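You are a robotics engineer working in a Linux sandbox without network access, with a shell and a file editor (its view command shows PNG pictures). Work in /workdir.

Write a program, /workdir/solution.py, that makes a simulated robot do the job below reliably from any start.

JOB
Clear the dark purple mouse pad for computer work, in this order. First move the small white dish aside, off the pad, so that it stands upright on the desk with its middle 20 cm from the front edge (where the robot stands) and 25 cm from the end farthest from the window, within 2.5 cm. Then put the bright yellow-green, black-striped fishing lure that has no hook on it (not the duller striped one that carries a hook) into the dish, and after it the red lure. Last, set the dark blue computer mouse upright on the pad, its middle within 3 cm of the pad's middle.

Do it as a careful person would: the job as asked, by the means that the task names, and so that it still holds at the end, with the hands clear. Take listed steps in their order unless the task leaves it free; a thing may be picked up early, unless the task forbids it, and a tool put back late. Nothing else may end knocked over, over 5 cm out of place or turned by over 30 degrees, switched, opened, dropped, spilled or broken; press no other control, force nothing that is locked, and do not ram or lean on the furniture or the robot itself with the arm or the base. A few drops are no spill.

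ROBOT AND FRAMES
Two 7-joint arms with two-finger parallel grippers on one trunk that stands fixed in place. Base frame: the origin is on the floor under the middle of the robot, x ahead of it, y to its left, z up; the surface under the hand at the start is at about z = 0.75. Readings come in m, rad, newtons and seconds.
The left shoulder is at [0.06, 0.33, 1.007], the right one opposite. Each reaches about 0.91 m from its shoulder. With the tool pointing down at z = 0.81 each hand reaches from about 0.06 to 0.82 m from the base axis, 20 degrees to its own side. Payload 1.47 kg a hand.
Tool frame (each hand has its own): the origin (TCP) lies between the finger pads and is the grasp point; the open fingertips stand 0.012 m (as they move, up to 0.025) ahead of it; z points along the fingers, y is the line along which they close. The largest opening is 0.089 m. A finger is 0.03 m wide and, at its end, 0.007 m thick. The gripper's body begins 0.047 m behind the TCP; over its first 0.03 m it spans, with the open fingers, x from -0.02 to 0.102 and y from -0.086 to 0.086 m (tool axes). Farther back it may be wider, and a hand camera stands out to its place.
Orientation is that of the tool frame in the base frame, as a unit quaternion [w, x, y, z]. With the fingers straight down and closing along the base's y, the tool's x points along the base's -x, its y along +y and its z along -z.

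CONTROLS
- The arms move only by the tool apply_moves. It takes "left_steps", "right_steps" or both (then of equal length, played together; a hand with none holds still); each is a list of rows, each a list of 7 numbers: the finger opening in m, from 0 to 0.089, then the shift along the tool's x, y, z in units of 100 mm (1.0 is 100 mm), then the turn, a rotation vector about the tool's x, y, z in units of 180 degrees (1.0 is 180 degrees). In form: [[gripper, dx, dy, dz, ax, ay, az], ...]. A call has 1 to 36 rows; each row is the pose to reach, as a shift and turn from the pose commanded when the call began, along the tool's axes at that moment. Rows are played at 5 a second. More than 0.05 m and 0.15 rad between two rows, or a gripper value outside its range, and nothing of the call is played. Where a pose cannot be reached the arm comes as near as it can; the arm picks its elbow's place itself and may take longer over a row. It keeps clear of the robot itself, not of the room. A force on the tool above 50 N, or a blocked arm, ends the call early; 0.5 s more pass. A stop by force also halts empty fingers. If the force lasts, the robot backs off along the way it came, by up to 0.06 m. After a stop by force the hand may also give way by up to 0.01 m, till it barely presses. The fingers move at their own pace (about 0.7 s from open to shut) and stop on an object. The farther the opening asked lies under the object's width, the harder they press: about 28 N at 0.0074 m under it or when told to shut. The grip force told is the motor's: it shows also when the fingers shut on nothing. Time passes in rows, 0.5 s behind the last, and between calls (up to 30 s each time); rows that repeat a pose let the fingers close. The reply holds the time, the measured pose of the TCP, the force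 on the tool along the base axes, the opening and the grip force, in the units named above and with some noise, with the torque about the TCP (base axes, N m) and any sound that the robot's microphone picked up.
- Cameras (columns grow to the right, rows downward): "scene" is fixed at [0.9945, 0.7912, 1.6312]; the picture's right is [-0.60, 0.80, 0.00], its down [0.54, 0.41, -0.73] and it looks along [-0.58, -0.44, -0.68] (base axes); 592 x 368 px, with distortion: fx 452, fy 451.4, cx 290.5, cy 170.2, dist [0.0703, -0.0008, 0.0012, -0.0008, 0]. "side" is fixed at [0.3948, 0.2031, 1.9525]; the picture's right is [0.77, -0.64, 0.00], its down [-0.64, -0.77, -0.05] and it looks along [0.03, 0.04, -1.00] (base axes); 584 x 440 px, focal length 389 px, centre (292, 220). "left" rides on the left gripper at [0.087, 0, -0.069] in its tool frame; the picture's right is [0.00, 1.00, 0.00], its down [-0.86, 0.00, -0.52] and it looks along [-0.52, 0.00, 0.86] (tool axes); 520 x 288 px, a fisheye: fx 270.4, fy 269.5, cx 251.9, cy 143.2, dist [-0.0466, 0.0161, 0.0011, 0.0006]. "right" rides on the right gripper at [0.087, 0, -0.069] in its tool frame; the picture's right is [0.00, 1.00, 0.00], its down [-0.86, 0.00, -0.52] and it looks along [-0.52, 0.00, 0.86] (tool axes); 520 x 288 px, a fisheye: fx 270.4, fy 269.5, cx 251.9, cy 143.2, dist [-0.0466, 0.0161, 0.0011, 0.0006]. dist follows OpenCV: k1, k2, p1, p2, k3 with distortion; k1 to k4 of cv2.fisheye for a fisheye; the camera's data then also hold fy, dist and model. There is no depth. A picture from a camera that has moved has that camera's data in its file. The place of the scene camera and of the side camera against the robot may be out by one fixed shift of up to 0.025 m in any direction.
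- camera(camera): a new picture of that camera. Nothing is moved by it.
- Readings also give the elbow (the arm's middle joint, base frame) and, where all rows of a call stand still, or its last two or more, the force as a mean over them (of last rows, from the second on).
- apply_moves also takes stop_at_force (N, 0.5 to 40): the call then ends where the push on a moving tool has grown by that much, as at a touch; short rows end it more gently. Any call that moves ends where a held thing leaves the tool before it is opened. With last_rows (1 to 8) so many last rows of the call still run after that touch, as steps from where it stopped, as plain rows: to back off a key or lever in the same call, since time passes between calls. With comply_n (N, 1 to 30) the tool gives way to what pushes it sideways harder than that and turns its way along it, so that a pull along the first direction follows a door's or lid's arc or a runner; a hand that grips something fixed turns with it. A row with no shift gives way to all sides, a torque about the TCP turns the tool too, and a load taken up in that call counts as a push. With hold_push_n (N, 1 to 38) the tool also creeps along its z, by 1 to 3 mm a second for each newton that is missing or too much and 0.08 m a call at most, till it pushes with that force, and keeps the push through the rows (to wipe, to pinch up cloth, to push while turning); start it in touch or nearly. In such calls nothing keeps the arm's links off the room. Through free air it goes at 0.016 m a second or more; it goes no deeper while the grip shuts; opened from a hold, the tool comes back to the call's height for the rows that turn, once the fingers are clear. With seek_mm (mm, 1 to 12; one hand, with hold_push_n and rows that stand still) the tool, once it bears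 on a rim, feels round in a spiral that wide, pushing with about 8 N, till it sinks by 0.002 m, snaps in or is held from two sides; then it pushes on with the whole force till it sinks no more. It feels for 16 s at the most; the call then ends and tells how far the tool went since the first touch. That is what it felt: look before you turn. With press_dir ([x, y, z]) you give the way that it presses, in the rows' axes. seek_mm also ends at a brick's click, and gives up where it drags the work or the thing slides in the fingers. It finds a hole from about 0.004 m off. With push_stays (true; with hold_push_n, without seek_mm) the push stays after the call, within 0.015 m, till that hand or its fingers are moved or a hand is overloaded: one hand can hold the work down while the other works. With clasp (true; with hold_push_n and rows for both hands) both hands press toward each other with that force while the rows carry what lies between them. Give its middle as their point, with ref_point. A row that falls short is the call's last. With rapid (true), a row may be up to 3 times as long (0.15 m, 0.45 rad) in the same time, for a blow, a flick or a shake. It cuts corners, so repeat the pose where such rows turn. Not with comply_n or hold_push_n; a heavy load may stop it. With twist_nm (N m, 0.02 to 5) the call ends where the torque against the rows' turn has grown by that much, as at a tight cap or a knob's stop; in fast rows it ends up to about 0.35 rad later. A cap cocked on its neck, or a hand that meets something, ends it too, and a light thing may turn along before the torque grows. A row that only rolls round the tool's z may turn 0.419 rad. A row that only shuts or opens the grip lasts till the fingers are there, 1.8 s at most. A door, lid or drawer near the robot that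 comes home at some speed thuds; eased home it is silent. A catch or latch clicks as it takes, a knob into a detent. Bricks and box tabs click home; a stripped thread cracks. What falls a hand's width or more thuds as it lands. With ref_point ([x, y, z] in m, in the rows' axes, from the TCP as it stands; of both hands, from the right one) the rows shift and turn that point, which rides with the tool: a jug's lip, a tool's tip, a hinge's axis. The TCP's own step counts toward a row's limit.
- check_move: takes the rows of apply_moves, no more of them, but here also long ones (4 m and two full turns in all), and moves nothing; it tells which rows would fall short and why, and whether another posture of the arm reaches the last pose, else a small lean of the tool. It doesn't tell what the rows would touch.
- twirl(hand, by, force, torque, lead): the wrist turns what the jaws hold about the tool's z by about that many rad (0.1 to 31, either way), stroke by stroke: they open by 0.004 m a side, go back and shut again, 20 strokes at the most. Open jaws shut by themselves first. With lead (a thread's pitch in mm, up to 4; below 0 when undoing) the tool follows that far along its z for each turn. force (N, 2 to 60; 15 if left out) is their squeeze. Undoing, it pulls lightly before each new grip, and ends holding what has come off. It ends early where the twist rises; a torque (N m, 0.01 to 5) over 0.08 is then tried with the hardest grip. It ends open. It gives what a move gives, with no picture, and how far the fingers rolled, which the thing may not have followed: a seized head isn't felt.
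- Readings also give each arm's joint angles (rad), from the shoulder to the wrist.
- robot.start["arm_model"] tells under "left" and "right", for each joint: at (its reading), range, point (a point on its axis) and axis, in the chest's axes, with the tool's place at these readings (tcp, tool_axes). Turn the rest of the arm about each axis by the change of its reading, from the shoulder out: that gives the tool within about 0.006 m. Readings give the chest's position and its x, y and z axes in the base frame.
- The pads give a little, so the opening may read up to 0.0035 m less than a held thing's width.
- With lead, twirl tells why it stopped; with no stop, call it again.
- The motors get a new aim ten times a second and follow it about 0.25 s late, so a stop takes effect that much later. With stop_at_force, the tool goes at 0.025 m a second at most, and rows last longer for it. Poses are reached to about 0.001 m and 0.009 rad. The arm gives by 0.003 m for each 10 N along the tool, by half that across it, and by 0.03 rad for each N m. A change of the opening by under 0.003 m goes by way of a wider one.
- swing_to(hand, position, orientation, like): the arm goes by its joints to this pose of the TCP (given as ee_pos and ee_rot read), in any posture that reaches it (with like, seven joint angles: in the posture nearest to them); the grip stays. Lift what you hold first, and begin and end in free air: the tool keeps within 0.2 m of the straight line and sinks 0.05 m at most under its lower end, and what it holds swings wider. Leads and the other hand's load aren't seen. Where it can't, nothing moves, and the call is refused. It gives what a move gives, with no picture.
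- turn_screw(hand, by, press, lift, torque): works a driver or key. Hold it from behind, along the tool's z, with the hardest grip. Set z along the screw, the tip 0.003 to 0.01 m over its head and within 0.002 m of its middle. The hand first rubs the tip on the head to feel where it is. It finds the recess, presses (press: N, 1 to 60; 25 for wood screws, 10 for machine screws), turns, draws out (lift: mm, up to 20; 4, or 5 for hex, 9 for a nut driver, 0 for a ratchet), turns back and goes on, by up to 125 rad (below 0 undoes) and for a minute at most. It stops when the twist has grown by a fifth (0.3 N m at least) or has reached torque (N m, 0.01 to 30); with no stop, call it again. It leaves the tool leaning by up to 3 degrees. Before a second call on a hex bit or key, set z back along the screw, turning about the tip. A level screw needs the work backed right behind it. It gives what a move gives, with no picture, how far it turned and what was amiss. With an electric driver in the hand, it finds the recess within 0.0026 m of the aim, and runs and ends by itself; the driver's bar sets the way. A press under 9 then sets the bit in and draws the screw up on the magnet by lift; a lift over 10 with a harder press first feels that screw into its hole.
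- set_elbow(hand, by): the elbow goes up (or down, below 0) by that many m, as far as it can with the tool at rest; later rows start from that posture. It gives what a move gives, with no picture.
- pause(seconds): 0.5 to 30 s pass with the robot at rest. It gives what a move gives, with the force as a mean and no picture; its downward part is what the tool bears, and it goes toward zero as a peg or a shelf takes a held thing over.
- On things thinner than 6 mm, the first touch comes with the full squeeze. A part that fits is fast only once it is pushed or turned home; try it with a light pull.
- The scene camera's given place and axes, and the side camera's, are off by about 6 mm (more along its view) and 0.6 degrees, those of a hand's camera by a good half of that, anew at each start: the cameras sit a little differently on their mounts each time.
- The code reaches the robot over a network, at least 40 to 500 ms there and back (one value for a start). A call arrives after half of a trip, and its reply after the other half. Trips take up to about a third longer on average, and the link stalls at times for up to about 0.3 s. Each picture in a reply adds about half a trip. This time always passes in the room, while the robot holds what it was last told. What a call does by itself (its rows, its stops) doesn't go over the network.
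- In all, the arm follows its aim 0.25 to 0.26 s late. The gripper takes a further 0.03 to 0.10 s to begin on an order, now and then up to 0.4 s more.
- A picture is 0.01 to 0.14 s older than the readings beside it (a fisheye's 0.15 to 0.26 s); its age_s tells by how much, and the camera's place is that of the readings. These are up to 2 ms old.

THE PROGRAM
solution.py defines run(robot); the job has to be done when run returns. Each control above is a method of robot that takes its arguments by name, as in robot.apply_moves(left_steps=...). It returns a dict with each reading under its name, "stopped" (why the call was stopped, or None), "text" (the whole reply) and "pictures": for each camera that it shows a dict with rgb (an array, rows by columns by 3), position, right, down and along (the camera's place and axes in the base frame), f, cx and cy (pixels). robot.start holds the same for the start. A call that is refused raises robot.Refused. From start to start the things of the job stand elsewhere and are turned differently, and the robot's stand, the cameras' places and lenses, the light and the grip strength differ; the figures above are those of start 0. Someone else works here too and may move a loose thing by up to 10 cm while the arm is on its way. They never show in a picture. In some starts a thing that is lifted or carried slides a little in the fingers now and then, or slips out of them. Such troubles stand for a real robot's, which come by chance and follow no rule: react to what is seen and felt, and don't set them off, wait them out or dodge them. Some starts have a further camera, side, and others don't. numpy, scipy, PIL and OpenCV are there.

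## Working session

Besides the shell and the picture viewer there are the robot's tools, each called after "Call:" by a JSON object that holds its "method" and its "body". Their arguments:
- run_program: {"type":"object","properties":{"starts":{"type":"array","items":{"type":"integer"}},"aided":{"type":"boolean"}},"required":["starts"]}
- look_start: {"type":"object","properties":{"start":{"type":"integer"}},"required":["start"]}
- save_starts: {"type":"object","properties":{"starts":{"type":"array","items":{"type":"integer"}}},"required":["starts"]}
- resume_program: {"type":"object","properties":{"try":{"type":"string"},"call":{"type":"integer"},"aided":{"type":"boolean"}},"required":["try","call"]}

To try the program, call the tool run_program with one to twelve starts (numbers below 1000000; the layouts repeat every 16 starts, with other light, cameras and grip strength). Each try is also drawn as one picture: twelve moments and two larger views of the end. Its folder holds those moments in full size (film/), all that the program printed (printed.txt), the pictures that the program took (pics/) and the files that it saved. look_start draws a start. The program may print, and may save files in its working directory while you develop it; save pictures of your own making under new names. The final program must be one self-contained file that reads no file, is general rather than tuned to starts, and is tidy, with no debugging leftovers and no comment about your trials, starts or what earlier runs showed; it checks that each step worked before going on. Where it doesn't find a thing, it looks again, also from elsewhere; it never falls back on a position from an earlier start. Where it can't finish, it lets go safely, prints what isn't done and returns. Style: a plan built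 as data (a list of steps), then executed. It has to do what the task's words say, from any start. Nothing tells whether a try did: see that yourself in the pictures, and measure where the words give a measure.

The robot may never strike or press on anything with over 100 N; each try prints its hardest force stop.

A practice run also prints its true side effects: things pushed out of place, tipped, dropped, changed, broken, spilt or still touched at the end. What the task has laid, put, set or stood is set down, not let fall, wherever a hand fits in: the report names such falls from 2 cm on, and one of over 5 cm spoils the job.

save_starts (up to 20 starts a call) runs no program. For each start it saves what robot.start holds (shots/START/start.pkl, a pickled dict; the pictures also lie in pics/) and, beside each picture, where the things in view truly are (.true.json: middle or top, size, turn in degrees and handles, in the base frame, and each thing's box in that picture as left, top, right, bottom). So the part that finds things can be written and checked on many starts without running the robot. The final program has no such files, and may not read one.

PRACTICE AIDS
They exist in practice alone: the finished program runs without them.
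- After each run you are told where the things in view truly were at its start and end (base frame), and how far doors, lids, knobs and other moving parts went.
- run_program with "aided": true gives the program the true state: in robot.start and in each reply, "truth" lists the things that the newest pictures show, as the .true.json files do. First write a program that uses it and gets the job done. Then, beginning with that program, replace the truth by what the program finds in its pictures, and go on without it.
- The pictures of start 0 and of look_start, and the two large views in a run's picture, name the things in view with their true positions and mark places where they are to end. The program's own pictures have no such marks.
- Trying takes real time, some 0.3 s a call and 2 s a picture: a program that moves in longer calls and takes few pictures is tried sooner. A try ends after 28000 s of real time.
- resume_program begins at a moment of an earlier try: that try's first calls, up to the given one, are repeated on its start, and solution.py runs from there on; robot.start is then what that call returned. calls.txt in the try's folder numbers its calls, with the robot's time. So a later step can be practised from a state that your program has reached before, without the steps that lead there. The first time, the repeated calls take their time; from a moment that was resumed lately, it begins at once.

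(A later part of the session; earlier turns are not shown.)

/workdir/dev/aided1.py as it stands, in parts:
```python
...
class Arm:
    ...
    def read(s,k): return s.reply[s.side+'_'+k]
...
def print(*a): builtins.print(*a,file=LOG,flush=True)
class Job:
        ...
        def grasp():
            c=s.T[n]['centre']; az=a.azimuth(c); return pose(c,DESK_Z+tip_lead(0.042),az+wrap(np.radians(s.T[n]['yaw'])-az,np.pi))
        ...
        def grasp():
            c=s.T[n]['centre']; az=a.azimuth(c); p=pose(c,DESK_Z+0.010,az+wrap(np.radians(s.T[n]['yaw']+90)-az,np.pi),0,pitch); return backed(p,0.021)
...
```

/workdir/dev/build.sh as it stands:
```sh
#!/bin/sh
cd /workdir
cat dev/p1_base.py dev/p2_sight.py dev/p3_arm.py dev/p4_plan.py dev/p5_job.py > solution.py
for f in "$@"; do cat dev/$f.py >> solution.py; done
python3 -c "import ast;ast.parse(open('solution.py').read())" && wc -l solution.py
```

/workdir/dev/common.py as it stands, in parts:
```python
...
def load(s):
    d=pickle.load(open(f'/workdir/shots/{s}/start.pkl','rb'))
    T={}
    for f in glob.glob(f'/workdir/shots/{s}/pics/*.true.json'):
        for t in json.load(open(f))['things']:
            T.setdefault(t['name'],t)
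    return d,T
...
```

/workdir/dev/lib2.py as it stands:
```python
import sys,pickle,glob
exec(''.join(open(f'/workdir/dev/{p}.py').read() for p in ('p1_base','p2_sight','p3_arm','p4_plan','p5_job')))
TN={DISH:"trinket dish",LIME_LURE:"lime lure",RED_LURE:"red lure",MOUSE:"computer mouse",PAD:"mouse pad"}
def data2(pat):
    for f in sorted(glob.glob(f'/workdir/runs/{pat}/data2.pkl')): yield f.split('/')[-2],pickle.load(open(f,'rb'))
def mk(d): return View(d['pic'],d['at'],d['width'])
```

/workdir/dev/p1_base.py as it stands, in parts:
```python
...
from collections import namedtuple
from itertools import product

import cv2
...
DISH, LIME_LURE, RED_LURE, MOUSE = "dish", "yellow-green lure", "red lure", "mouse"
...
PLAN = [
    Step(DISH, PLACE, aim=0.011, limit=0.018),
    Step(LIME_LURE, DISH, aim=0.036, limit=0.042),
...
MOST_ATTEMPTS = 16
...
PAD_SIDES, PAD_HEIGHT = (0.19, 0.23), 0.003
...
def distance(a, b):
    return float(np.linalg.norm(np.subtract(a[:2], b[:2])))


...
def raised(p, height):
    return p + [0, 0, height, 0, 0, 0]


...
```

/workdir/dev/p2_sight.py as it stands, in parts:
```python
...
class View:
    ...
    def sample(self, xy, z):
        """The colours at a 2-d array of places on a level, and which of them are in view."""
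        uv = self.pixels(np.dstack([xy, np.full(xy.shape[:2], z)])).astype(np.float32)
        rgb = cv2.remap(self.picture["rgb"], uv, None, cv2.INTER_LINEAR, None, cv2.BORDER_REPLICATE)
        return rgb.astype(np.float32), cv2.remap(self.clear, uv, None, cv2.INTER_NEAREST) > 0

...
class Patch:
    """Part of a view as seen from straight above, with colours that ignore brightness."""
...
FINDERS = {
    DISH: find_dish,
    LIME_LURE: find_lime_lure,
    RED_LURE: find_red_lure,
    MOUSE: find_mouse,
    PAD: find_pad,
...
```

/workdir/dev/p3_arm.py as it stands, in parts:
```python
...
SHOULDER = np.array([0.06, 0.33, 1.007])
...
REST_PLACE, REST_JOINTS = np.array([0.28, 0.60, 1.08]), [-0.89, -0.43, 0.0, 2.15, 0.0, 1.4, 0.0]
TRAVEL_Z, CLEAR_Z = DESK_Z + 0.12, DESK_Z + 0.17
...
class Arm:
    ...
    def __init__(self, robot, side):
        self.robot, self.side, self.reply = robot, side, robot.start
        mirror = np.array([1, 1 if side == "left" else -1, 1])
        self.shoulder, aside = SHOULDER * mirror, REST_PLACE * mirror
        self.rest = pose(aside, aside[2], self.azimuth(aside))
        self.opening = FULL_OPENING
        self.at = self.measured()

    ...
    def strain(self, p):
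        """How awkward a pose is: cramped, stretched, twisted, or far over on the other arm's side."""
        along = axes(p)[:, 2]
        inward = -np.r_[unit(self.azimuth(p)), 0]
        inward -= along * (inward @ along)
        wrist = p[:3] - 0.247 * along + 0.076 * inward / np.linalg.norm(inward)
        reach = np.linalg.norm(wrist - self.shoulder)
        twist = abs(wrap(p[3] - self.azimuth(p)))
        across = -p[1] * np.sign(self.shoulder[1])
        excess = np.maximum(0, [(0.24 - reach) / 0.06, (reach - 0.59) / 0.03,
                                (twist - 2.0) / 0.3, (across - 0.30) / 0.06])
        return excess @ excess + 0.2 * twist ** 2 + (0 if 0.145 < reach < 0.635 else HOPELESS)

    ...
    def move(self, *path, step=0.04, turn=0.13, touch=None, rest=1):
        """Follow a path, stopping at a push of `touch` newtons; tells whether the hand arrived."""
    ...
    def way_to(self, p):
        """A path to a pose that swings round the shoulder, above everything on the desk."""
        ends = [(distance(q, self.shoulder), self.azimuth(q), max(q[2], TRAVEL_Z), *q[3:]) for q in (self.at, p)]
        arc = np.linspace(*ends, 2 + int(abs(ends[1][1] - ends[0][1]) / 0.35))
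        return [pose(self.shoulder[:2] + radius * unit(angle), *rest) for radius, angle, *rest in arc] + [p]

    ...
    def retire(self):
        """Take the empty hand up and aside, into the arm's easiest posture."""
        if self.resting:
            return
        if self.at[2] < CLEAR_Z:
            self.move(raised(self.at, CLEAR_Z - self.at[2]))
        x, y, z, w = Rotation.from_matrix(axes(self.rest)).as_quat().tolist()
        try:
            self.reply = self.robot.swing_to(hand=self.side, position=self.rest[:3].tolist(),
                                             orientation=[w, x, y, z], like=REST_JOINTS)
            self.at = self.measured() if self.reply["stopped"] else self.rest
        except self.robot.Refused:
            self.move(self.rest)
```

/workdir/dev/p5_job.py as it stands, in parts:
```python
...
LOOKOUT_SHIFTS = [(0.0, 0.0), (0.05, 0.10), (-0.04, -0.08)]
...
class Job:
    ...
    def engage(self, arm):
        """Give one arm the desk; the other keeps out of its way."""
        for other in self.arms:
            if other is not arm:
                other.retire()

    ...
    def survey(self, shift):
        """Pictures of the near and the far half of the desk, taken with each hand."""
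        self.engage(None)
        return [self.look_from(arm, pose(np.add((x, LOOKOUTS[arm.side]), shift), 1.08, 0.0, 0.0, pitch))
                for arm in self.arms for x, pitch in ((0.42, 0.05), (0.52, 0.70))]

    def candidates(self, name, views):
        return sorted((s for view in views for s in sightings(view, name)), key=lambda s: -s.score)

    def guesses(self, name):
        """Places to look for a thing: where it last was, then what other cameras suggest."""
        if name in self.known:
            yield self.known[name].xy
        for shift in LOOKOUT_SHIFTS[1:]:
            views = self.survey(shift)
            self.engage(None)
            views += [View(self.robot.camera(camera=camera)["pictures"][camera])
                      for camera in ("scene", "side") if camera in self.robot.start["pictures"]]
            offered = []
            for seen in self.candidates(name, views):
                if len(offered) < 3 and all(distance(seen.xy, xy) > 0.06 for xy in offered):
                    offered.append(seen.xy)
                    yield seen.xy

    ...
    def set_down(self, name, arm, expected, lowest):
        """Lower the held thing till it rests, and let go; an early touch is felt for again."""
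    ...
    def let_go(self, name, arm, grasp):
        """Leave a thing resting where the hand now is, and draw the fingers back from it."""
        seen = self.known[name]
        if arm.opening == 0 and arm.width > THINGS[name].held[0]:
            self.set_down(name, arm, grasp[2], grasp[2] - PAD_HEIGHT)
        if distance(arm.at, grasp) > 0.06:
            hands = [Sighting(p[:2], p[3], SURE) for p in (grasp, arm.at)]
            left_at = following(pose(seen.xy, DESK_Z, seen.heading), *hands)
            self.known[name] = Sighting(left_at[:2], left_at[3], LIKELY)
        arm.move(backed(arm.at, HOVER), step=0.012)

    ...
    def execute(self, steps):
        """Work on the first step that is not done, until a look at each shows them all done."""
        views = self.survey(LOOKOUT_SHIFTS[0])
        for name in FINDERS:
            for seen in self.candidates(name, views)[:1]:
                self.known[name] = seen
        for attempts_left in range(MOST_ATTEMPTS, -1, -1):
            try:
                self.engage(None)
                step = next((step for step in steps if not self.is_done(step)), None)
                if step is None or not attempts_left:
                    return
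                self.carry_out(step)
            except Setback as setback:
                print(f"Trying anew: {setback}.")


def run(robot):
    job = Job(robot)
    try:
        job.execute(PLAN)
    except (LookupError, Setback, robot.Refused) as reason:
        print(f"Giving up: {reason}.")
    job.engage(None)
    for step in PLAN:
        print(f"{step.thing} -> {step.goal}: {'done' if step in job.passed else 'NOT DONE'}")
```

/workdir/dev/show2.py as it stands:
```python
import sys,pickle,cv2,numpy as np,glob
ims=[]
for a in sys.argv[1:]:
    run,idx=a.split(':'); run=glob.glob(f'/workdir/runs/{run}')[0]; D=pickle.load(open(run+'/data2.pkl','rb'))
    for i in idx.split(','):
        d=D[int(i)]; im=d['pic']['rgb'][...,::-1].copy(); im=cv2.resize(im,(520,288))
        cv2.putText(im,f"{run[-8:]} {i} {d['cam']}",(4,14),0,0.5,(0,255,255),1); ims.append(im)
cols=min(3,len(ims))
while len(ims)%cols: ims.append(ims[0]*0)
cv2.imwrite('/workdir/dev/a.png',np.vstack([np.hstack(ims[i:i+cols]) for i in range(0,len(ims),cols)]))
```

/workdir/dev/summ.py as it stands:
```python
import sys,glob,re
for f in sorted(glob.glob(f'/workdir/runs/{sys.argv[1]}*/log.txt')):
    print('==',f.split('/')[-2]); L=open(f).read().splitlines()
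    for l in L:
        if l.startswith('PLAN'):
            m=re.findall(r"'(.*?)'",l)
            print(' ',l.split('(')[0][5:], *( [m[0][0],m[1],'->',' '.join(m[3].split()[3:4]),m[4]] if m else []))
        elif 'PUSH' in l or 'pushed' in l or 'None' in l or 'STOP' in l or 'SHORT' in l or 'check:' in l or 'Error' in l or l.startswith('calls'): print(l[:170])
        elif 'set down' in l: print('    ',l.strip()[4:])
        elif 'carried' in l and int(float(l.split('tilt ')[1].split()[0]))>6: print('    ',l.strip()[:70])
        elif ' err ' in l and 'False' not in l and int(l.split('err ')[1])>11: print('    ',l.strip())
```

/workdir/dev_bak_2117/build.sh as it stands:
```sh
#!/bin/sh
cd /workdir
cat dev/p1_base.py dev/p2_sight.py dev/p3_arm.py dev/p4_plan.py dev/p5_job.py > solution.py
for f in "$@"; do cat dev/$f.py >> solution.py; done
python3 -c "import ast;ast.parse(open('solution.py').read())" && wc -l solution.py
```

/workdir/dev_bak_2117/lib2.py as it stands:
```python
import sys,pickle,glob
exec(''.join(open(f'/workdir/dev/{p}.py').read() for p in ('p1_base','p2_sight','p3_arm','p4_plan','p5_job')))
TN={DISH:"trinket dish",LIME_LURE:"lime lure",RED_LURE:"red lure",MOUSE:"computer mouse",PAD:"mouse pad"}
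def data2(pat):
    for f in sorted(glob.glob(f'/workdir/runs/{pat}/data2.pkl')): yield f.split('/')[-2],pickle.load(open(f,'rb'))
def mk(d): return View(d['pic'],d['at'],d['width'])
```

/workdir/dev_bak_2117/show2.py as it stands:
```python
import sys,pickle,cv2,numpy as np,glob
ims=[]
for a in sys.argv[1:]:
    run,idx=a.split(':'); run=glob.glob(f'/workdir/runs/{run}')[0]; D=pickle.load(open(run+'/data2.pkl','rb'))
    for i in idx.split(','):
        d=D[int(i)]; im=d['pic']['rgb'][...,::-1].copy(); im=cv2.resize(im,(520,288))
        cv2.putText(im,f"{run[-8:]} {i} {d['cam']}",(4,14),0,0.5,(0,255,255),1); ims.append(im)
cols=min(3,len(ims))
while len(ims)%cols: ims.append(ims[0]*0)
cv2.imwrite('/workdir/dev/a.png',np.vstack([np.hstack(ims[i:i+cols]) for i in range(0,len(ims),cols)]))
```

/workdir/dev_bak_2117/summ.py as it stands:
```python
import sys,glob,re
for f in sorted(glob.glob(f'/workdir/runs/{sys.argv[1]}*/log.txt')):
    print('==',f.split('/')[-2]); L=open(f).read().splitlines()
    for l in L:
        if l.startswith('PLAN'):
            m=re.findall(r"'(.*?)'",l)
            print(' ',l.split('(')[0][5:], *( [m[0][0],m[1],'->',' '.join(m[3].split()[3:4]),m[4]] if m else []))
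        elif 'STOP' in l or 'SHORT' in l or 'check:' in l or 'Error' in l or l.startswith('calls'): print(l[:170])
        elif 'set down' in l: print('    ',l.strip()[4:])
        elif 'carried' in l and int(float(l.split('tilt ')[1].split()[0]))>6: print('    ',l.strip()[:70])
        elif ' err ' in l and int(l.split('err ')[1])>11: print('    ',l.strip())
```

```bash
cd /workdir && python3 - <<'E'
def sub(path, old, new):
    s=open(path).read()
    assert s.count(old)==1, (path, old[:60], s.count(old))
    open(path,'w').write(s.replace(old,new))
p='/workdir/dev/p3_arm.py'
sub(p,'''        across = -p[1] * np.sign(self.shoulder[1])
        excess = np.maximum(0, [(0.24 - reach) / 0.06, (reach - 0.59) / 0.03,
                                (twist - 2.0) / 0.3, (across - 0.30) / 0.06])
''','''        across, gap = -p[1] * self.mirror[1], distance(p, self.shoulder * [1, -1, 1])
        excess = np.maximum(0, [(0.24 - reach) / 0.06, (reach - 0.59) / 0.03, (twist - 2.0) / 0.3,
                                (across - 0.30) / 0.06, (0.215 - gap) / 0.02])
''')
sub(p,'''        mirror = np.array([1, 1 if side == "left" else -1, 1])
        self.shoulder, aside = SHOULDER * mirror, REST_PLACE * mirror
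''','''        self.mirror = np.array([1, 1 if side == "left" else -1, 1])
        self.shoulder, aside = SHOULDER * self.mirror, REST_PLACE * self.mirror
''')
sub(p,'''"""How awkward a pose is: cramped, stretched, twisted, or far over on the other arm's side."""''','''"""How awkward a pose is: cramped, stretched, twisted, or in the other arm's way."""''')
sub(p,'''        if self.at[2] < CLEAR_Z:
            self.move(raised(self.at, CLEAR_Z - self.at[2]))
''','''        clear = self.at.copy()
        clear[:3] = np.maximum(clear[:3] * self.mirror, [0, -0.12, CLEAR_Z]) * self.mirror
        if (clear != self.at).any():
            self.move(*self.way_to(clear))
''')
E
cat dev/p3_arm.py | sed -n '/def retire/,$p'; dev/build.sh tail
```

```text
    def retire(self):
        """Take the empty hand up and aside, into the arm's easiest posture."""
        if self.resting:
            return
        clear = self.at.copy()
        clear[:3] = np.maximum(clear[:3] * self.mirror, [0, -0.12, CLEAR_Z]) * self.mirror
        if (clear != self.at).any():
            self.move(*self.way_to(clear))
        x, y, z, w = Rotation.from_matrix(axes(self.rest)).as_quat().tolist()
        try:
            self.reply = self.robot.swing_to(hand=self.side, position=self.rest[:3].tolist(),
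                                             orientation=[w, x, y, z], like=REST_JOINTS)
            self.at = self.measured() if self.reply["stopped"] else self.rest
        except self.robot.Refused:
            self.move(self.rest)
1000 solution.py
```

```bash
cd /workdir && python3 - <<'E'
def sub(path, old, new):
    s=open(path).read()
    assert s.count(old)==1, (path, old[:60], s.count(old))
    open(path,'w').write(s.replace(old,new))
sub('dev/p1_base.py','aim=0.011, limit=0.018','aim=0.011, limit=0.021')
sub('dev/p1_base.py','from itertools import product\n','from contextlib import suppress\nfrom itertools import product\n')
p='dev/p3_arm.py'
sub(p,'''        if (clear != self.at).any():
            self.move(*self.way_to(clear))
''','''        if (clear != self.at).any():
            with suppress(Setback):
                self.move(*self.way_to(clear))
''')
sub(p,'''            self.move(self.rest)
''','''            self.move(*self.way_to(self.rest))
''')
p='dev/p5_job.py'
sub(p,'''            self.set_down(name, arm, grasp[2], grasp[2] - PAD_HEIGHT)
''','''            with suppress(Setback):
                self.set_down(name, arm, grasp[2], grasp[2] - PAD_HEIGHT)
''')
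sub(p,'''        views = self.survey(LOOKOUT_SHIFTS[0])
        for name in FINDERS:
            for seen in self.candidates(name, views)[:1]:
                self.known[name] = seen
        for attempts_left in range(MOST_ATTEMPTS, -1, -1):
            try:
                self.engage(None)
''','''        for attempts_left in range(MOST_ATTEMPTS, -1, -1):
            try:
                self.known = self.known or self.overview()
                self.engage(None)
''')
sub(p,'''    def guesses(self, name):''','''    def overview(self):
        """The likeliest place of each thing that a first survey shows."""
        views = self.survey(LOOKOUT_SHIFTS[0])
        return {name: seen for name in FINDERS for seen in self.candidates(name, views)[:1]}

    def guesses(self, name):''')
sub(p,'''    except (LookupError, Setback, robot.Refused) as reason:
        print(f"Giving up: {reason}.")
    job.engage(None)
''','''    except (LookupError, robot.Refused) as reason:
        print(f"Giving up: {reason}.")
    with suppress(Setback, robot.Refused):
        job.engage(None)
''')
E
dev/build.sh tail; cat > dev/verdict.py <<'E'
# end errors from the aided log's last truth (data2.pkl)
import glob,pickle,sys,numpy as np
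for pat in sys.argv[1:]:
  for f in sorted(glob.glob(f'/workdir/runs/{pat}*/data2.pkl')):
    T=pickle.load(open(f,'rb'))[-1]['known']; c=lambda n:np.array(T[n]['centre'])
    g=np.array(T['desk front']['top'][:2])+[0.065,-0.37]; d=lambda a,b:1000*np.linalg.norm(a[:2]-b[:2])
    print(f.split('/')[-2],'dish %.0f t%s lime %.0f z%.3f red %.0f z%.3f mouse %.0f t%s'%(d(c('trinket dish'),g),T['trinket dish']['tilt'],d(c('lime lure'),c('trinket dish')),c('lime lure')[2],d(c('red lure'),c('trinket dish')),c('red lure')[2],d(c('computer mouse'),c('mouse pad')),T['computer mouse']['tilt']))
E
ls runs/015_start27
```

```text
1006 solution.py
calls.txt
data2.pkl
film
film.png
log.txt
pics
printed.txt
solution.py
```

Call:
{"method": "run_program", "body": {"starts": [35,36,37,38,40,41,44,47,55,75], "aided": true}}

```text
start 35: the program ran to its end; ended at 244 s after 109 calls; force stops 0; side effects: none; picture: runs/020_start35/film.png
truly, at the start (base frame, m): trinket dish middle [0.71, 0.155, 0.765], turned -90.0 degrees; desk front top [0.335, 0.32, 0.75], turned -90.0 degrees; lime lure middle [0.262, 0.102, 0.756], turned -176.0 degrees; red lure middle [0.542, -0.127, 0.756], turned 16.0 degrees; computer mouse middle [0.42, 0.3, 0.769], turned 106.0 degrees; mouse pad middle [0.71, 0.155, 0.751], turned -91.0 degrees; scroll wheel middle [0.397, 0.293, 0.771], turned to 0.0 degrees (shut 0.0, open 360.0); scale hook middle [0.531, 0.317, 0.757], turned to -0.1 degrees (shut -100.0, open 100.0); battery lid middle [0.6, 0.315, 0.778], turned to -0.0 degrees (shut 0.0, open 120.0); pliers middle [0.743, -0.202, 0.758], turned -82.0 degrees; scale unit button middle [0.648, 0.297, 0.78], slid to -0.0 (shut 0.0, open 0.002); scale zero button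 middle [0.648, 0.315, 0.78], slid to -0.0 (shut 0.0, open 0.002); scale power button middle [0.649, 0.332, 0.78], slid to -0.0 (shut 0.0, open 0.002); fish scale middle [0.655, 0.315, 0.764], turned -91.0 degrees; tackle box catch middle [0.802, -0.19, 0.779], turned to -0.0 degrees (shut 0.0, open 30.0)
truly, at the end (base frame, m): trinket dish middle [0.402, -0.046, 0.762], turned -74.0 degrees; desk front top [0.335, 0.32, 0.75], turned -90.0 degrees; lime lure middle [0.397, -0.03, 0.77], turned -161.0 degrees; red lure middle [0.409, -0.06, 0.764], turned 20.0 degrees; computer mouse middle [0.708, 0.159, 0.771], turned 105.0 degrees; mouse pad middle [0.71, 0.155, 0.751], turned -91.0 degrees
truly, parts that move: scroll wheel turns from 0 (shut) to 360 (open) degrees: 0 at the start, 0 to 0 on the way, 0 at the end; scale hook turns from -100 (shut) to 100 (open) degrees: -0.1 at the start, -0.1 to -0.1 on the way, -0.1 at the end; battery lid turns from 0 (shut) to 120 (open) degrees: -0 at the start, -0 to -0 on the way, -0 at the end; scale unit button slides from 0 (shut) to 2 (open) mm: -0 at the start, -0 to -0 on the way, -0 at the end; scale zero button slides from 0 (shut) to 2 (open) mm: -0 at the start, -0 to -0 on the way, -0 at the end; scale power button slides from 0 (shut) to 2 (open) mm: -0 at the start, -0 to -0 on the way, -0 at the end; tackle box catch turns from 0 (shut) to 30 (open) degrees: -0 at the start, -0 to -0 on the way, -0 at the end; link pack lid turns from 0 (shut) to 170 (open) degrees: -0 at the start, -0 to -0 on the way, -0 at the end
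dish -> place on the desk: done
yellow-green lure -> dish: done
red lure -> dish: done
mouse -> pad: done

start 36: the program ran to its end; ended at 233 s after 117 calls; force stops 0; side effects: none; picture: runs/020_start36/film.png
truly, at the start (base frame, m): trinket dish middle [0.71, 0.055, 0.765], turned -90.0 degrees; desk front top [0.335, 0.22, 0.75], turned -90.0 degrees; lime lure middle [0.24, 0.044, 0.756], turned 11.0 degrees; red lure middle [0.533, -0.211, 0.756], turned 131.0 degrees; computer mouse middle [0.453, 0.083, 0.769], turned -57.0 degrees; mouse pad middle [0.71, 0.055, 0.751], turned -91.0 degrees; scale hook middle [0.531, 0.217, 0.757], turned to -0.1 degrees (shut -100.0, open 100.0); battery lid middle [0.6, 0.215, 0.778], turned to -0.0 degrees (shut 0.0, open 120.0); scale unit button middle [0.648, 0.197, 0.78], slid to -0.0 (shut 0.0, open 0.002); scale zero button middle [0.648, 0.215, 0.78], slid to -0.0 (shut 0.0, open 0.002); scale power button middle [0.649, 0.232, 0.78], slid to -0.0 (shut 0.0, open 0.002); fish scale middle [0.655, 0.215, 0.764], turned -91.0 degrees; small link pack middle [0.667, 0.365, 0.754], turned -77.0 degrees
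truly, at the end (base frame, m): trinket dish middle [0.398, -0.144, 0.762], turned -77.0 degrees; desk front top [0.335, 0.22, 0.75], turned -90.0 degrees; lime lure middle [0.399, -0.153, 0.768], turned 21.0 degrees; red lure middle [0.39, -0.129, 0.764], turned -157.0 degrees; computer mouse middle [0.708, 0.057, 0.771], turned -62.0 degrees; mouse pad middle [0.71, 0.056, 0.751], turned -91.0 degrees
truly, parts that move: scale hook turns from -100 (shut) to 100 (open) degrees: -0.1 at the start, -0.1 to -0.1 on the way, -0.1 at the end; battery lid turns from 0 (shut) to 120 (open) degrees: -0 at the start, -0 to -0 on the way, -0 at the end; scale unit button slides from 0 (shut) to 2 (open) mm: -0 at the start, -0 to -0 on the way, -0 at the end; scale zero button slides from 0 (shut) to 2 (open) mm: -0 at the start, -0 to -0 on the way, -0 at the end; scale power button slides from 0 (shut) to 2 (open) mm: -0 at the start, -0 to -0 on the way, -0 at the end; link pack lid turns from 0 (shut) to 170 (open) degrees: -0 at the start, -0 to -0 on the way, -0 at the end; scroll wheel turns from 0 (shut) to 360 (open) degrees: 0 at the start, 0 to 0 on the way, 0 at the end; load stem slides from -1 (shut) to 6 (open) mm: -0 at the start, -0 to -0 on the way, -0 at the end
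Trying anew: the dish is no longer seen as it lay.
dish -> place on the desk: done
yellow-green lure -> dish: done
red lure -> dish: done
mouse -> pad: done

start 37: the program ran to its end; ended at 246 s after 113 calls; force stops 0; side effects: none; picture: runs/020_start37/film.png
truly, at the start (base frame, m): trinket dish middle [0.709, 0.156, 0.765], turned -90.0 degrees; desk front top [0.335, 0.32, 0.75], turned -90.0 degrees; lime lure middle [0.309, 0.326, 0.756], turned 128.0 degrees; red lure middle [0.534, -0.118, 0.756], turned 86.0 degrees; computer mouse middle [0.412, 0.36, 0.769], turned 106.0 degrees; mouse pad middle [0.709, 0.156, 0.751], turned -90.0 degrees; battery lid middle [0.6, 0.316, 0.778], turned to -0.0 degrees (shut 0.0, open 120.0); scroll wheel middle [0.388, 0.353, 0.771], turned to 0.0 degrees (shut 0.0, open 360.0); scale hook middle [0.531, 0.317, 0.757], turned to -0.1 degrees (shut -100.0, open 100.0); scale power button middle [0.649, 0.333, 0.78], slid to -0.0 (shut 0.0, open 0.002); scale zero button middle [0.648, 0.315, 0.78], slid to -0.0 (shut 0.0, open 0.002); scale unit button middle [0.648, 0.298, 0.78], slid to -0.0 (shut 0.0, open 0.002); fish scale middle [0.655, 0.315, 0.764], turned -91.0 degrees; small link pack middle [0.667, 0.466, 0.754], turned -77.0 degrees; shad lure middle [0.634, 0.531, 0.757], turned -99.0 degrees; link pack lid middle [0.703, 0.471, 0.76], turned to -0.0 degrees (shut 0.0, open 170.0)
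truly, at the end (base frame, m): trinket dish middle [0.398, -0.055, 0.762], turned -77.0 degrees; desk front top [0.335, 0.32, 0.75], turned -90.0 degrees; lime lure middle [0.411, -0.041, 0.77], turned 135.0 degrees; red lure middle [0.384, -0.064, 0.764], turned 130.0 degrees; computer mouse middle [0.71, 0.157, 0.771], turned 105.0 degrees; mouse pad middle [0.71, 0.156, 0.751], turned -91.0 degrees
truly, parts that move: battery lid turns from 0 (shut) to 120 (open) degrees: -0 at the start, -0 to -0 on the way, -0 at the end; scroll wheel turns from 0 (shut) to 360 (open) degrees: 0 at the start, 0 to 0 on the way, -0 at the end; scale hook turns from -100 (shut) to 100 (open) degrees: -0.1 at the start, -0.1 to -0.1 on the way, -0.1 at the end; scale power button slides from 0 (shut) to 2 (open) mm: -0 at the start, -0 to -0 on the way, -0 at the end; scale zero button slides from 0 (shut) to 2 (open) mm: -0 at the start, -0 to -0 on the way, -0 at the end; scale unit button slides from 0 (shut) to 2 (open) mm: -0 at the start, -0 to -0 on the way, -0 at the end; link pack lid turns from 0 (shut) to 170 (open) degrees: -0 at the start, -0 to -0 on the way, -0 at the end; load stem slides from -1 (shut) to 6 (open) mm: -0 at the start, -0 to -0 on the way, -0 at the end
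dish -> place on the desk: done
yellow-green lure -> dish: done
red lure -> dish: done
mouse -> pad: done

start 38: the program ran to its end; ended at 223 s after 108 calls; force stops 0; side effects: none; picture: runs/020_start38/film.png
truly, at the start (base frame, m): trinket dish middle [0.71, 0.055, 0.765], turned -90.0 degrees; desk front top [0.335, 0.22, 0.75], turned -90.0 degrees; lime lure middle [0.26, 0.082, 0.756], turned -62.0 degrees; red lure middle [0.686, -0.123, 0.756], turned 93.0 degrees; computer mouse middle [0.268, -0.05, 0.769], turned -78.0 degrees; mouse pad middle [0.71, 0.055, 0.751], turned -91.0 degrees; scale hook middle [0.531, 0.217, 0.757], turned to -0.1 degrees (shut -100.0, open 100.0); scale ring middle [0.557, 0.216, 0.764], turned to 15.1 degrees (shut -100.0, open 100.0); load stem middle [0.568, 0.216, 0.764], slid to -0.0 (shut -0.001, open 0.006); battery lid middle [0.6, 0.215, 0.778], turned to -0.0 degrees (shut 0.0, open 120.0); pliers middle [0.743, -0.302, 0.758], turned -82.0 degrees; scale unit button middle [0.648, 0.197, 0.78], slid to -0.0 (shut 0.0, open 0.002); scale zero button middle [0.648, 0.215, 0.78], slid to -0.0 (shut 0.0, open 0.002); scale power button middle [0.649, 0.232, 0.78], slid to -0.0 (shut 0.0, open 0.002); fish scale middle [0.655, 0.215, 0.764], turned -91.0 degrees; tackle box catch middle [0.802, -0.29, 0.779], turned to -0.0 degrees (shut 0.0, open 30.0)
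truly, at the end (base frame, m): trinket dish middle [0.407, -0.143, 0.762], turned -91.0 degrees; desk front top [0.335, 0.22, 0.75], turned -90.0 degrees; lime lure middle [0.39, -0.146, 0.769], turned -54.0 degrees; red lure middle [0.421, -0.132, 0.764], turned 119.0 degrees; computer mouse middle [0.709, 0.057, 0.771], turned -63.0 degrees; mouse pad middle [0.71, 0.055, 0.751], turned -91.0 degrees
truly, parts that move: scale hook turns from -100 (shut) to 100 (open) degrees: -0.1 at the start, -0.1 to -0.1 on the way, -0.1 at the end; scale ring turns from -100 (shut) to 100 (open) degrees: 15.1 at the start, 15.1 to 15.1 on the way, 15.1 at the end; load stem slides from -1 (shut) to 6 (open) mm: -0 at the start, -0 to -0 on the way, -0 at the end; battery lid turns from 0 (shut) to 120 (open) degrees: -0 at the start, -0 to -0 on the way, -0 at the end; scale unit button slides from 0 (shut) to 2 (open) mm: -0 at the start, -0 to -0 on the way, -0 at the end; scale zero button slides from 0 (shut) to 2 (open) mm: -0 at the start, -0 to -0 on the way, -0 at the end; scale power button slides from 0 (shut) to 2 (open) mm: -0 at the start, -0 to -0 on the way, -0 at the end; tackle box catch turns from 0 (shut) to 30 (open) degrees: -0 at the start, -0 to -0 on the way, -0 at the end
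dish -> place on the desk: done
yellow-green lure -> dish: done
red lure -> dish: done
mouse -> pad: done

start 40: the program ran to its end; ended at 224 s after 108 calls; force stops 0; side effects: none; picture: runs/020_start40/film.png
truly, at the start (base frame, m): trinket dish middle [0.71, 0.105, 0.765], turned -90.0 degrees; desk front top [0.335, 0.27, 0.75], turned -90.0 degrees; lime lure middle [0.424, 0.188, 0.756], turned 158.0 degrees; red lure middle [0.594, -0.246, 0.756], turned 109.0 degrees; computer mouse middle [0.349, 0.065, 0.769], turned 153.0 degrees; mouse pad middle [0.71, 0.105, 0.751], turned -91.0 degrees; scale hook middle [0.531, 0.267, 0.757], turned to -0.1 degrees (shut -100.0, open 100.0); battery lid middle [0.6, 0.265, 0.778], turned to -0.0 degrees (shut 0.0, open 120.0); scale unit button middle [0.648, 0.247, 0.78], slid to -0.0 (shut 0.0, open 0.002); scale zero button middle [0.648, 0.265, 0.78], slid to -0.0 (shut 0.0, open 0.002); scale power button middle [0.649, 0.282, 0.78], slid to -0.0 (shut 0.0, open 0.002); fish scale middle [0.655, 0.265, 0.764], turned -91.0 degrees; scroll wheel middle [0.338, 0.044, 0.771], turned to 0.0 degrees (shut 0.0, open 360.0); small link pack middle [0.667, 0.415, 0.754], turned -77.0 degrees; treble hook middle [0.601, 0.496, 0.757], turned 170.0 degrees; link pack lid middle [0.703, 0.421, 0.76], turned to -0.0 degrees (shut 0.0, open 170.0)
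truly, at the end (base frame, m): trinket dish middle [0.395, -0.103, 0.762], turned -75.0 degrees; desk front top [0.335, 0.27, 0.75], turned -90.0 degrees; lime lure middle [0.402, -0.09, 0.769], turned 154.0 degrees; red lure middle [0.383, -0.116, 0.764], turned 154.0 degrees; computer mouse middle [0.709, 0.11, 0.771], turned 135.0 degrees; mouse pad middle [0.71, 0.105, 0.751], turned -91.0 degrees
truly, parts that move: scale hook turns from -100 (shut) to 100 (open) degrees: -0.1 at the start, -0.1 to -0.1 on the way, -0.1 at the end; battery lid turns from 0 (shut) to 120 (open) degrees: -0 at the start, -0 to -0 on the way, -0 at the end; scale unit button slides from 0 (shut) to 2 (open) mm: -0 at the start, -0 to -0 on the way, -0 at the end; scale zero button slides from 0 (shut) to 2 (open) mm: -0 at the start, -0 to -0 on the way, -0 at the end; scale power button slides from 0 (shut) to 2 (open) mm: -0 at the start, -0 to -0 on the way, -0 at the end; scroll wheel turns from 0 (shut) to 360 (open) degrees: 0 at the start, 0 to 0 on the way, 0 at the end; link pack lid turns from 0 (shut) to 170 (open) degrees: -0 at the start, -0 to -0 on the way, -0 at the end; tackle box catch turns from 0 (shut) to 30 (open) degrees: -0 at the start, -0 to -0 on the way, -0 at the end
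dish -> place on the desk: done
yellow-green lure -> dish: done
red lure -> dish: done
mouse -> pad: done

start 41: the program ran to its end; ended at 220 s after 108 calls; force stops 0; side effects: none; picture: runs/020_start41/film.png
truly, at the start (base frame, m): trinket dish middle [0.71, 0.105, 0.765], turned -90.0 degrees; desk front top [0.335, 0.27, 0.75], turned -90.0 degrees; lime lure middle [0.336, 0.371, 0.756], turned -49.0 degrees; red lure middle [0.553, -0.184, 0.756], turned 28.0 degrees; computer mouse middle [0.25, 0.118, 0.769], turned 116.0 degrees; mouse pad middle [0.71, 0.105, 0.751], turned -91.0 degrees; scale hook middle [0.531, 0.267, 0.757], turned to -0.1 degrees (shut -100.0, open 100.0); battery lid middle [0.6, 0.265, 0.778], turned to -0.0 degrees (shut 0.0, open 120.0); scroll wheel middle [0.228, 0.107, 0.771], turned to 0.0 degrees (shut 0.0, open 360.0); pliers middle [0.743, -0.252, 0.758], turned -82.0 degrees; scale unit button middle [0.648, 0.247, 0.78], slid to -0.0 (shut 0.0, open 0.002); scale zero button middle [0.648, 0.265, 0.78], slid to -0.0 (shut 0.0, open 0.002); scale power button middle [0.649, 0.282, 0.78], slid to -0.0 (shut 0.0, open 0.002); tackle box catch middle [0.802, -0.24, 0.779], turned to -0.0 degrees (shut 0.0, open 30.0); fish scale middle [0.655, 0.265, 0.764], turned -91.0 degrees; treble hook middle [0.608, 0.446, 0.757], turned 175.0 degrees
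truly, at the end (base frame, m): trinket dish middle [0.402, -0.093, 0.762], turned -76.0 degrees; desk front top [0.335, 0.27, 0.75], turned -90.0 degrees; lime lure middle [0.388, -0.101, 0.769], turned -35.0 degrees; red lure middle [0.415, -0.084, 0.764], turned -37.0 degrees; computer mouse middle [0.71, 0.108, 0.771], turned 120.0 degrees; mouse pad middle [0.71, 0.106, 0.751], turned -91.0 degrees
truly, parts that move: scale hook turns from -100 (shut) to 100 (open) degrees: -0.1 at the start, -0.1 to -0.1 on the way, -0.1 at the end; battery lid turns from 0 (shut) to 120 (open) degrees: -0 at the start, -0 to -0 on the way, -0 at the end; scroll wheel turns from 0 (shut) to 360 (open) degrees: 0 at the start, 0 to 0 on the way, 0 at the end; scale unit button slides from 0 (shut) to 2 (open) mm: -0 at the start, -0 to -0 on the way, -0 at the end; scale zero button slides from 0 (shut) to 2 (open) mm: -0 at the start, -0 to -0 on the way, -0 at the end; scale power button slides from 0 (shut) to 2 (open) mm: -0 at the start, -0 to -0 on the way, -0 at the end; tackle box catch turns from 0 (shut) to 30 (open) degrees: -0 at the start, -0 to -0 on the way, -0 at the end; link pack lid turns from 0 (shut) to 170 (open) degrees: -0 at the start, -0 to -0 on the way, -0 at the end
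dish -> place on the desk: done
yellow-green lure -> dish: done
red lure -> dish: done
mouse -> pad: done

start 44: the program ran to its end; ended at 218 s after 111 calls; force stops 0; side effects: none; picture: runs/020_start44/film.png
truly, at the start (base frame, m): trinket dish middle [0.76, 0.105, 0.765], turned -90.0 degrees; desk front top [0.385, 0.27, 0.75], turned -90.0 degrees; lime lure middle [0.355, 0.246, 0.756], turned 18.0 degrees; red lure middle [0.641, -0.08, 0.756], turned -22.0 degrees; computer mouse middle [0.359, 0.108, 0.769], turned 130.0 degrees; mouse pad middle [0.76, 0.105, 0.751], turned -91.0 degrees; scale hook middle [0.581, 0.267, 0.757], turned to -0.1 degrees (shut -100.0, open 100.0); battery lid middle [0.65, 0.265, 0.778], turned to -0.0 degrees (shut 0.0, open 120.0); scroll wheel middle [0.341, 0.092, 0.771], turned to 0.0 degrees (shut 0.0, open 360.0); scale power button middle [0.699, 0.282, 0.78], slid to -0.0 (shut 0.0, open 0.002); scale zero button middle [0.698, 0.265, 0.78], slid to -0.0 (shut 0.0, open 0.002); scale unit button middle [0.698, 0.247, 0.78], slid to -0.0 (shut 0.0, open 0.002); fish scale middle [0.705, 0.265, 0.764], turned -91.0 degrees; small link pack middle [0.717, 0.415, 0.754], turned -77.0 degrees; shad lure middle [0.684, 0.481, 0.757], turned -99.0 degrees; link pack lid middle [0.753, 0.421, 0.76], turned to -0.0 degrees (shut 0.0, open 170.0)
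truly, at the end (base frame, m): trinket dish middle [0.453, -0.101, 0.762], turned -74.0 degrees; desk front top [0.385, 0.27, 0.75], turned -90.0 degrees; lime lure middle [0.453, -0.111, 0.768], turned 24.0 degrees; red lure middle [0.448, -0.081, 0.764], turned 21.0 degrees; computer mouse middle [0.759, 0.104, 0.771], turned 90.0 degrees; mouse pad middle [0.76, 0.105, 0.751], turned -91.0 degrees
truly, parts that move: scale hook turns from -100 (shut) to 100 (open) degrees: -0.1 at the start, -0.1 to -0.1 on the way, -0.1 at the end; battery lid turns from 0 (shut) to 120 (open) degrees: -0 at the start, -0 to -0 on the way, -0 at the end; scroll wheel turns from 0 (shut) to 360 (open) degrees: 0 at the start, 0 to 0 on the way, 0 at the end; scale power button slides from 0 (shut) to 2 (open) mm: -0 at the start, -0 to -0 on the way, -0 at the end; scale zero button slides from 0 (shut) to 2 (open) mm: -0 at the start, -0 to -0 on the way, -0 at the end; scale unit button slides from 0 (shut) to 2 (open) mm: -0 at the start, -0 to -0 on the way, -0 at the end; link pack lid turns from 0 (shut) to 170 (open) degrees: -0 at the start, -0 to -0 on the way, -0 at the end; load stem slides from -1 (shut) to 6 (open) mm: -0 at the start, -0 to -0 on the way, -0 at the end
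dish -> place on the desk: done
yellow-green lure -> dish: done
red lure -> dish: done
mouse -> pad: done

start 47: the program ran to its end; ended at 212 s after 106 calls; force stops 0; side effects: none; picture: runs/020_start47/film.png
truly, at the start (base frame, m): trinket dish middle [0.71, 0.105, 0.765], turned -90.0 degrees; desk front top [0.335, 0.27, 0.75], turned -90.0 degrees; lime lure middle [0.309, 0.213, 0.756], turned -80.0 degrees; red lure middle [0.61, -0.071, 0.756], turned -24.0 degrees; computer mouse middle [0.404, 0.111, 0.769], turned -21.0 degrees; mouse pad middle [0.71, 0.105, 0.751], turned -91.0 degrees; scale hook middle [0.531, 0.267, 0.757], turned to -0.1 degrees (shut -100.0, open 100.0); battery lid middle [0.6, 0.265, 0.778], turned to -0.0 degrees (shut 0.0, open 120.0); load stem middle [0.568, 0.266, 0.764], slid to -0.0 (shut -0.001, open 0.006); pliers middle [0.743, -0.252, 0.758], turned -82.0 degrees; scale power button middle [0.649, 0.282, 0.78], slid to -0.0 (shut 0.0, open 0.002); scale zero button middle [0.648, 0.265, 0.78], slid to -0.0 (shut 0.0, open 0.002); scale unit button middle [0.648, 0.247, 0.78], slid to -0.0 (shut 0.0, open 0.002); scroll wheel middle [0.413, 0.133, 0.771], turned to 0.0 degrees (shut 0.0, open 360.0); fish scale middle [0.655, 0.265, 0.764], turned -91.0 degrees; treble hook middle [0.608, 0.446, 0.757], turned 175.0 degrees
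truly, at the end (base frame, m): trinket dish middle [0.409, -0.098, 0.762], turned -105.0 degrees; desk front top [0.335, 0.27, 0.75], turned -90.0 degrees; lime lure middle [0.392, -0.09, 0.77], turned -116.0 degrees; red lure middle [0.428, -0.104, 0.765], turned 60.0 degrees; computer mouse middle [0.707, 0.105, 0.771], turned -45.0 degrees; mouse pad middle [0.71, 0.105, 0.751], turned -91.0 degrees
truly, parts that move: scale hook turns from -100 (shut) to 100 (open) degrees: -0.1 at the start, -0.1 to -0.1 on the way, -0.1 at the end; battery lid turns from 0 (shut) to 120 (open) degrees: -0 at the start, -0 to -0 on the way, -0 at the end; load stem slides from -1 (shut) to 6 (open) mm: -0 at the start, -0 to -0 on the way, -0 at the end; scale power button slides from 0 (shut) to 2 (open) mm: -0 at the start, -0 to -0 on the way, -0 at the end; scale zero button slides from 0 (shut) to 2 (open) mm: -0 at the start, -0 to -0 on the way, -0 at the end; scale unit button slides from 0 (shut) to 2 (open) mm: -0 at the start, -0 to -0 on the way, -0 at the end; scroll wheel turns from 0 (shut) to 360 (open) degrees: 0 at the start, 0 to 0 on the way, 0 at the end; tackle box catch turns from 0 (shut) to 30 (open) degrees: -0 at the start, -0 to -0 on the way, -0 at the end
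dish -> place on the desk: done
yellow-green lure -> dish: done
red lure -> dish: done
mouse -> pad: done

start 55: the program ran to its end; ended at 214 s after 108 calls; force stops 0; side effects: none; picture: runs/020_start55/film.png
truly, at the start (base frame, m): trinket dish middle [0.71, 0.105, 0.765], turned -90.0 degrees; desk front top [0.335, 0.27, 0.75], turned -90.0 degrees; lime lure middle [0.254, 0.266, 0.756], turned -40.0 degrees; red lure middle [0.502, -0.064, 0.756], turned -90.0 degrees; computer mouse middle [0.331, 0.07, 0.769], turned 17.0 degrees; mouse pad middle [0.71, 0.105, 0.751], turned -91.0 degrees; scroll wheel middle [0.324, 0.093, 0.771], turned to 0.0 degrees (shut 0.0, open 360.0); scale hook middle [0.531, 0.267, 0.757], turned to -0.1 degrees (shut -100.0, open 100.0); battery lid middle [0.6, 0.265, 0.778], turned to -0.0 degrees (shut 0.0, open 120.0); scale unit button middle [0.648, 0.247, 0.78], slid to -0.0 (shut 0.0, open 0.002); scale zero button middle [0.648, 0.265, 0.78], slid to -0.0 (shut 0.0, open 0.002); scale power button middle [0.649, 0.282, 0.78], slid to -0.0 (shut 0.0, open 0.002); fish scale middle [0.655, 0.265, 0.764], turned -91.0 degrees
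truly, at the end (base frame, m): trinket dish middle [0.408, -0.097, 0.762], turned -75.0 degrees; desk front top [0.335, 0.27, 0.75], turned -90.0 degrees; lime lure middle [0.389, -0.085, 0.77], turned -110.0 degrees; red lure middle [0.419, -0.107, 0.764], turned -123.0 degrees; computer mouse middle [0.71, 0.106, 0.771], turned 48.0 degrees; mouse pad middle [0.71, 0.105, 0.751], turned -91.0 degrees
truly, parts that move: scroll wheel turns from 0 (shut) to 360 (open) degrees: 0 at the start, 0 to 0 on the way, 0 at the end; scale hook turns from -100 (shut) to 100 (open) degrees: -0.1 at the start, -0.1 to -0.1 on the way, -0.1 at the end; battery lid turns from 0 (shut) to 120 (open) degrees: -0 at the start, -0 to -0 on the way, -0 at the end; scale unit button slides from 0 (shut) to 2 (open) mm: -0 at the start, -0 to -0 on the way, -0 at the end; scale zero button slides from 0 (shut) to 2 (open) mm: -0 at the start, -0 to -0 on the way, -0 at the end; scale power button slides from 0 (shut) to 2 (open) mm: -0 at the start, -0 to -0 on the way, -0 at the end; link pack lid turns from 0 (shut) to 170 (open) degrees: -0 at the start, -0 to -0 on the way, -0 at the end; load stem slides from -1 (shut) to 6 (open) mm: -0 at the start, -0 to -0 on the way, -0 at the end
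dish -> place on the desk: done
yellow-green lure -> dish: done
red lure -> dish: done
mouse -> pad: done

start 75: the program ran to its end; ended at 225 s after 113 calls; force stops 0; side effects: none; picture: runs/020_start75/film.png
truly, at the start (base frame, m): trinket dish middle [0.759, 0.106, 0.765], turned -90.0 degrees; desk front top [0.385, 0.27, 0.75], turned -90.0 degrees; lime lure middle [0.287, 0.348, 0.756], turned 79.0 degrees; red lure middle [0.579, -0.108, 0.756], turned 148.0 degrees; computer mouse middle [0.455, 0.197, 0.769], turned 83.0 degrees; mouse pad middle [0.759, 0.106, 0.751], turned -90.0 degrees; scroll wheel middle [0.431, 0.2, 0.771], turned to 0.0 degrees (shut 0.0, open 360.0); scale hook middle [0.581, 0.267, 0.757], turned to -0.1 degrees (shut -100.0, open 100.0); battery lid middle [0.65, 0.266, 0.778], turned to -0.0 degrees (shut 0.0, open 120.0); scale power button middle [0.699, 0.283, 0.78], slid to -0.0 (shut 0.0, open 0.002); scale zero button middle [0.698, 0.265, 0.78], slid to -0.0 (shut 0.0, open 0.002); scale unit button middle [0.698, 0.248, 0.78], slid to -0.0 (shut 0.0, open 0.002); treble hook middle [0.65, 0.496, 0.757], turned 170.0 degrees; fish scale middle [0.705, 0.265, 0.764], turned -91.0 degrees; shad lure middle [0.684, 0.481, 0.757], turned -99.0 degrees; small link pack middle [0.717, 0.416, 0.754], turned -77.0 degrees
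truly, at the end (base frame, m): trinket dish middle [0.455, -0.109, 0.762], turned -88.0 degrees; desk front top [0.385, 0.27, 0.75], turned -90.0 degrees; lime lure middle [0.452, -0.111, 0.768], turned -11.0 degrees; red lure middle [0.452, -0.079, 0.768], turned 156.0 degrees; computer mouse middle [0.762, 0.11, 0.771], turned 78.0 degrees; mouse pad middle [0.76, 0.106, 0.751], turned -90.0 degrees
truly, parts that move: scroll wheel turns from 0 (shut) to 360 (open) degrees: 0 at the start, 0 to 0 on the way, 0 at the end; scale hook turns from -100 (shut) to 100 (open) degrees: -0.1 at the start, -0.1 to -0.1 on the way, -0.1 at the end; battery lid turns from 0 (shut) to 120 (open) degrees: -0 at the start, -0 to -0 on the way, -0 at the end; scale power button slides from 0 (shut) to 2 (open) mm: -0 at the start, -0 to -0 on the way, -0 at the end; scale zero button slides from 0 (shut) to 2 (open) mm: -0 at the start, -0 to -0 on the way, -0 at the end; scale unit button slides from 0 (shut) to 2 (open) mm: -0 at the start, -0 to -0 on the way, -0 at the end; load stem slides from -1 (shut) to 6 (open) mm: -0 at the start, -0 to -0 on the way, -0 at the end; battery lid catch turns from 0 (shut) to 30 (open) degrees: -0 at the start, -0 to -0 on the way, -0 at the end
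dish -> place on the desk: done
yellow-green lure -> dish: done
red lure -> dish: done
mouse -> pad: done
```

```bash
cd /workdir && python3 dev/verdict.py 020; python3 dev/summ.py 020 | grep -v "^  call\|down dz\|^calls" | cut -c1-140; python3 dev/summ.py 020_start75 | cut -c1-130; grep -n "low dish" runs/020_start36/log.txt; python3 - <<'E'
exec(open('/workdir/dev/lib2.py').read())
ims=[]
for n,D in data2('020*'):
    i=[i for i,d in enumerate(D) if any(a[0]==RED_LURE for a in d['asked'])][-1]; d=D[i]; v=mk(d)
    p=Patch(v,np.array(d['known']['trinket dish']['centre'][:2]),0.07,0.77,0.0006)
    ims.append(np.uint8(v.sample(p.xy,0.77)[0])[:230,:230,::-1])
cv2.imwrite('/workdir/dev/b.png',np.vstack([np.hstack(ims[:5]),np.hstack(ims[5:])]))
E
python3 dev/show2.py 020_start36:6,9
```

```text
020_start35 dish 4 t0 lime 17 z0.770 red 16 z0.764 mouse 4 t3
020_start36 dish 6 t0 lime 9 z0.768 red 17 z0.764 mouse 2 t3
020_start37 dish 5 t0 lime 19 z0.770 red 17 z0.764 mouse 1 t3
020_start38 dish 10 t0 lime 17 z0.769 red 18 z0.764 mouse 2 t3
020_start40 dish 6 t0 lime 15 z0.769 red 18 z0.764 mouse 5 t3
020_start41 dish 7 t0 lime 16 z0.769 red 16 z0.764 mouse 2 t3
020_start44 dish 3 t0 lime 10 z0.768 red 21 z0.764 mouse 1 t3
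020_start47 dish 9 t0 lime 19 z0.770 red 20 z0.765 mouse 3 t3
020_start55 dish 9 t0 lime 22 z0.770 red 15 z0.764 mouse 1 t3
020_start75 dish 10 t0 lime 4 z0.768 red 30 z0.768 mouse 4 t3
== 020_start35
     low dish pic 6 sc 1.31 err 13
== 020_start36
  low dish pic 6 None
     low dish pic 9 sc 0.88 err 18
     carried w 0.0121 [0.708 0.055 0.803] yaw -90.0 tilt 7 [-0.4  1.1  1.  
== 020_start37
== 020_start38
     low dish pic 6 sc 1.36 err 13
== 020_start40
     low dish pic 6 sc 1.04 err 12
== 020_start41
== 020_start44
   check: left hand would fall short: row 20, 21, 22 (row 20: the arm would meet the other arm; short by 0.005 m and 0.0 rad; no clear postu
== 020_start47
== 020_start55
== 020_start75
     spot place on the desk [0.461 -0.094] h -0 sc 1.28 err 12
     spot place on the desk [0.460 -0.094] h -0 sc 1.28 err 12
     spot place on the desk [0.460 -0.095] h -0 sc 1.28 err 12
     spot place on the desk [0.460 -0.094] h -0 sc 1.28 err 12
== 020_start75
  call 19 dish place on the desk  l [0.717 0.066 0.784 -0.785 0.873 0.000] -> -0.785 strain 0.0 0.0
     down dz 0.0017 [0.459 -0.100 0.762] yaw -89.0 tilt 0
     spot place on the desk [0.461 -0.094] h -0 sc 1.28 err 12
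  call 40 yellow-green lure dish  l [0.284 0.354 0.773 1.375 0.000 0.000] -> -0.262 strain 2.6 0.1
     down dz 0.0018 [0.455 -0.103 0.768] yaw -14.0 tilt 50
     spot place on the desk [0.460 -0.094] h -0 sc 1.28 err 12
  call 63 red lure dish  r [0.585 -0.109 0.773 -0.554 0.000 0.000] -> -0.257 strain 0.2 0.1
     down dz 0.0028 [0.452 -0.079 0.768] yaw 156.0 tilt 29
     spot place on the desk [0.460 -0.095] h -0 sc 1.28 err 12
  call 91 mouse pad  l [0.449 0.203 0.780 -0.124 0.000 0.300] -> -0.262 strain 0.0 0.0
     down dz 0.0006 [0.762 0.110 0.771] yaw 78.0 tilt 3
     spot place on the desk [0.460 -0.094] h -0 sc 1.28 err 12
calls 113 clock 225.2 cpu 6
6:  low dish pic 6 None
13:  low dish pic 9 sc 0.88 err 18
```

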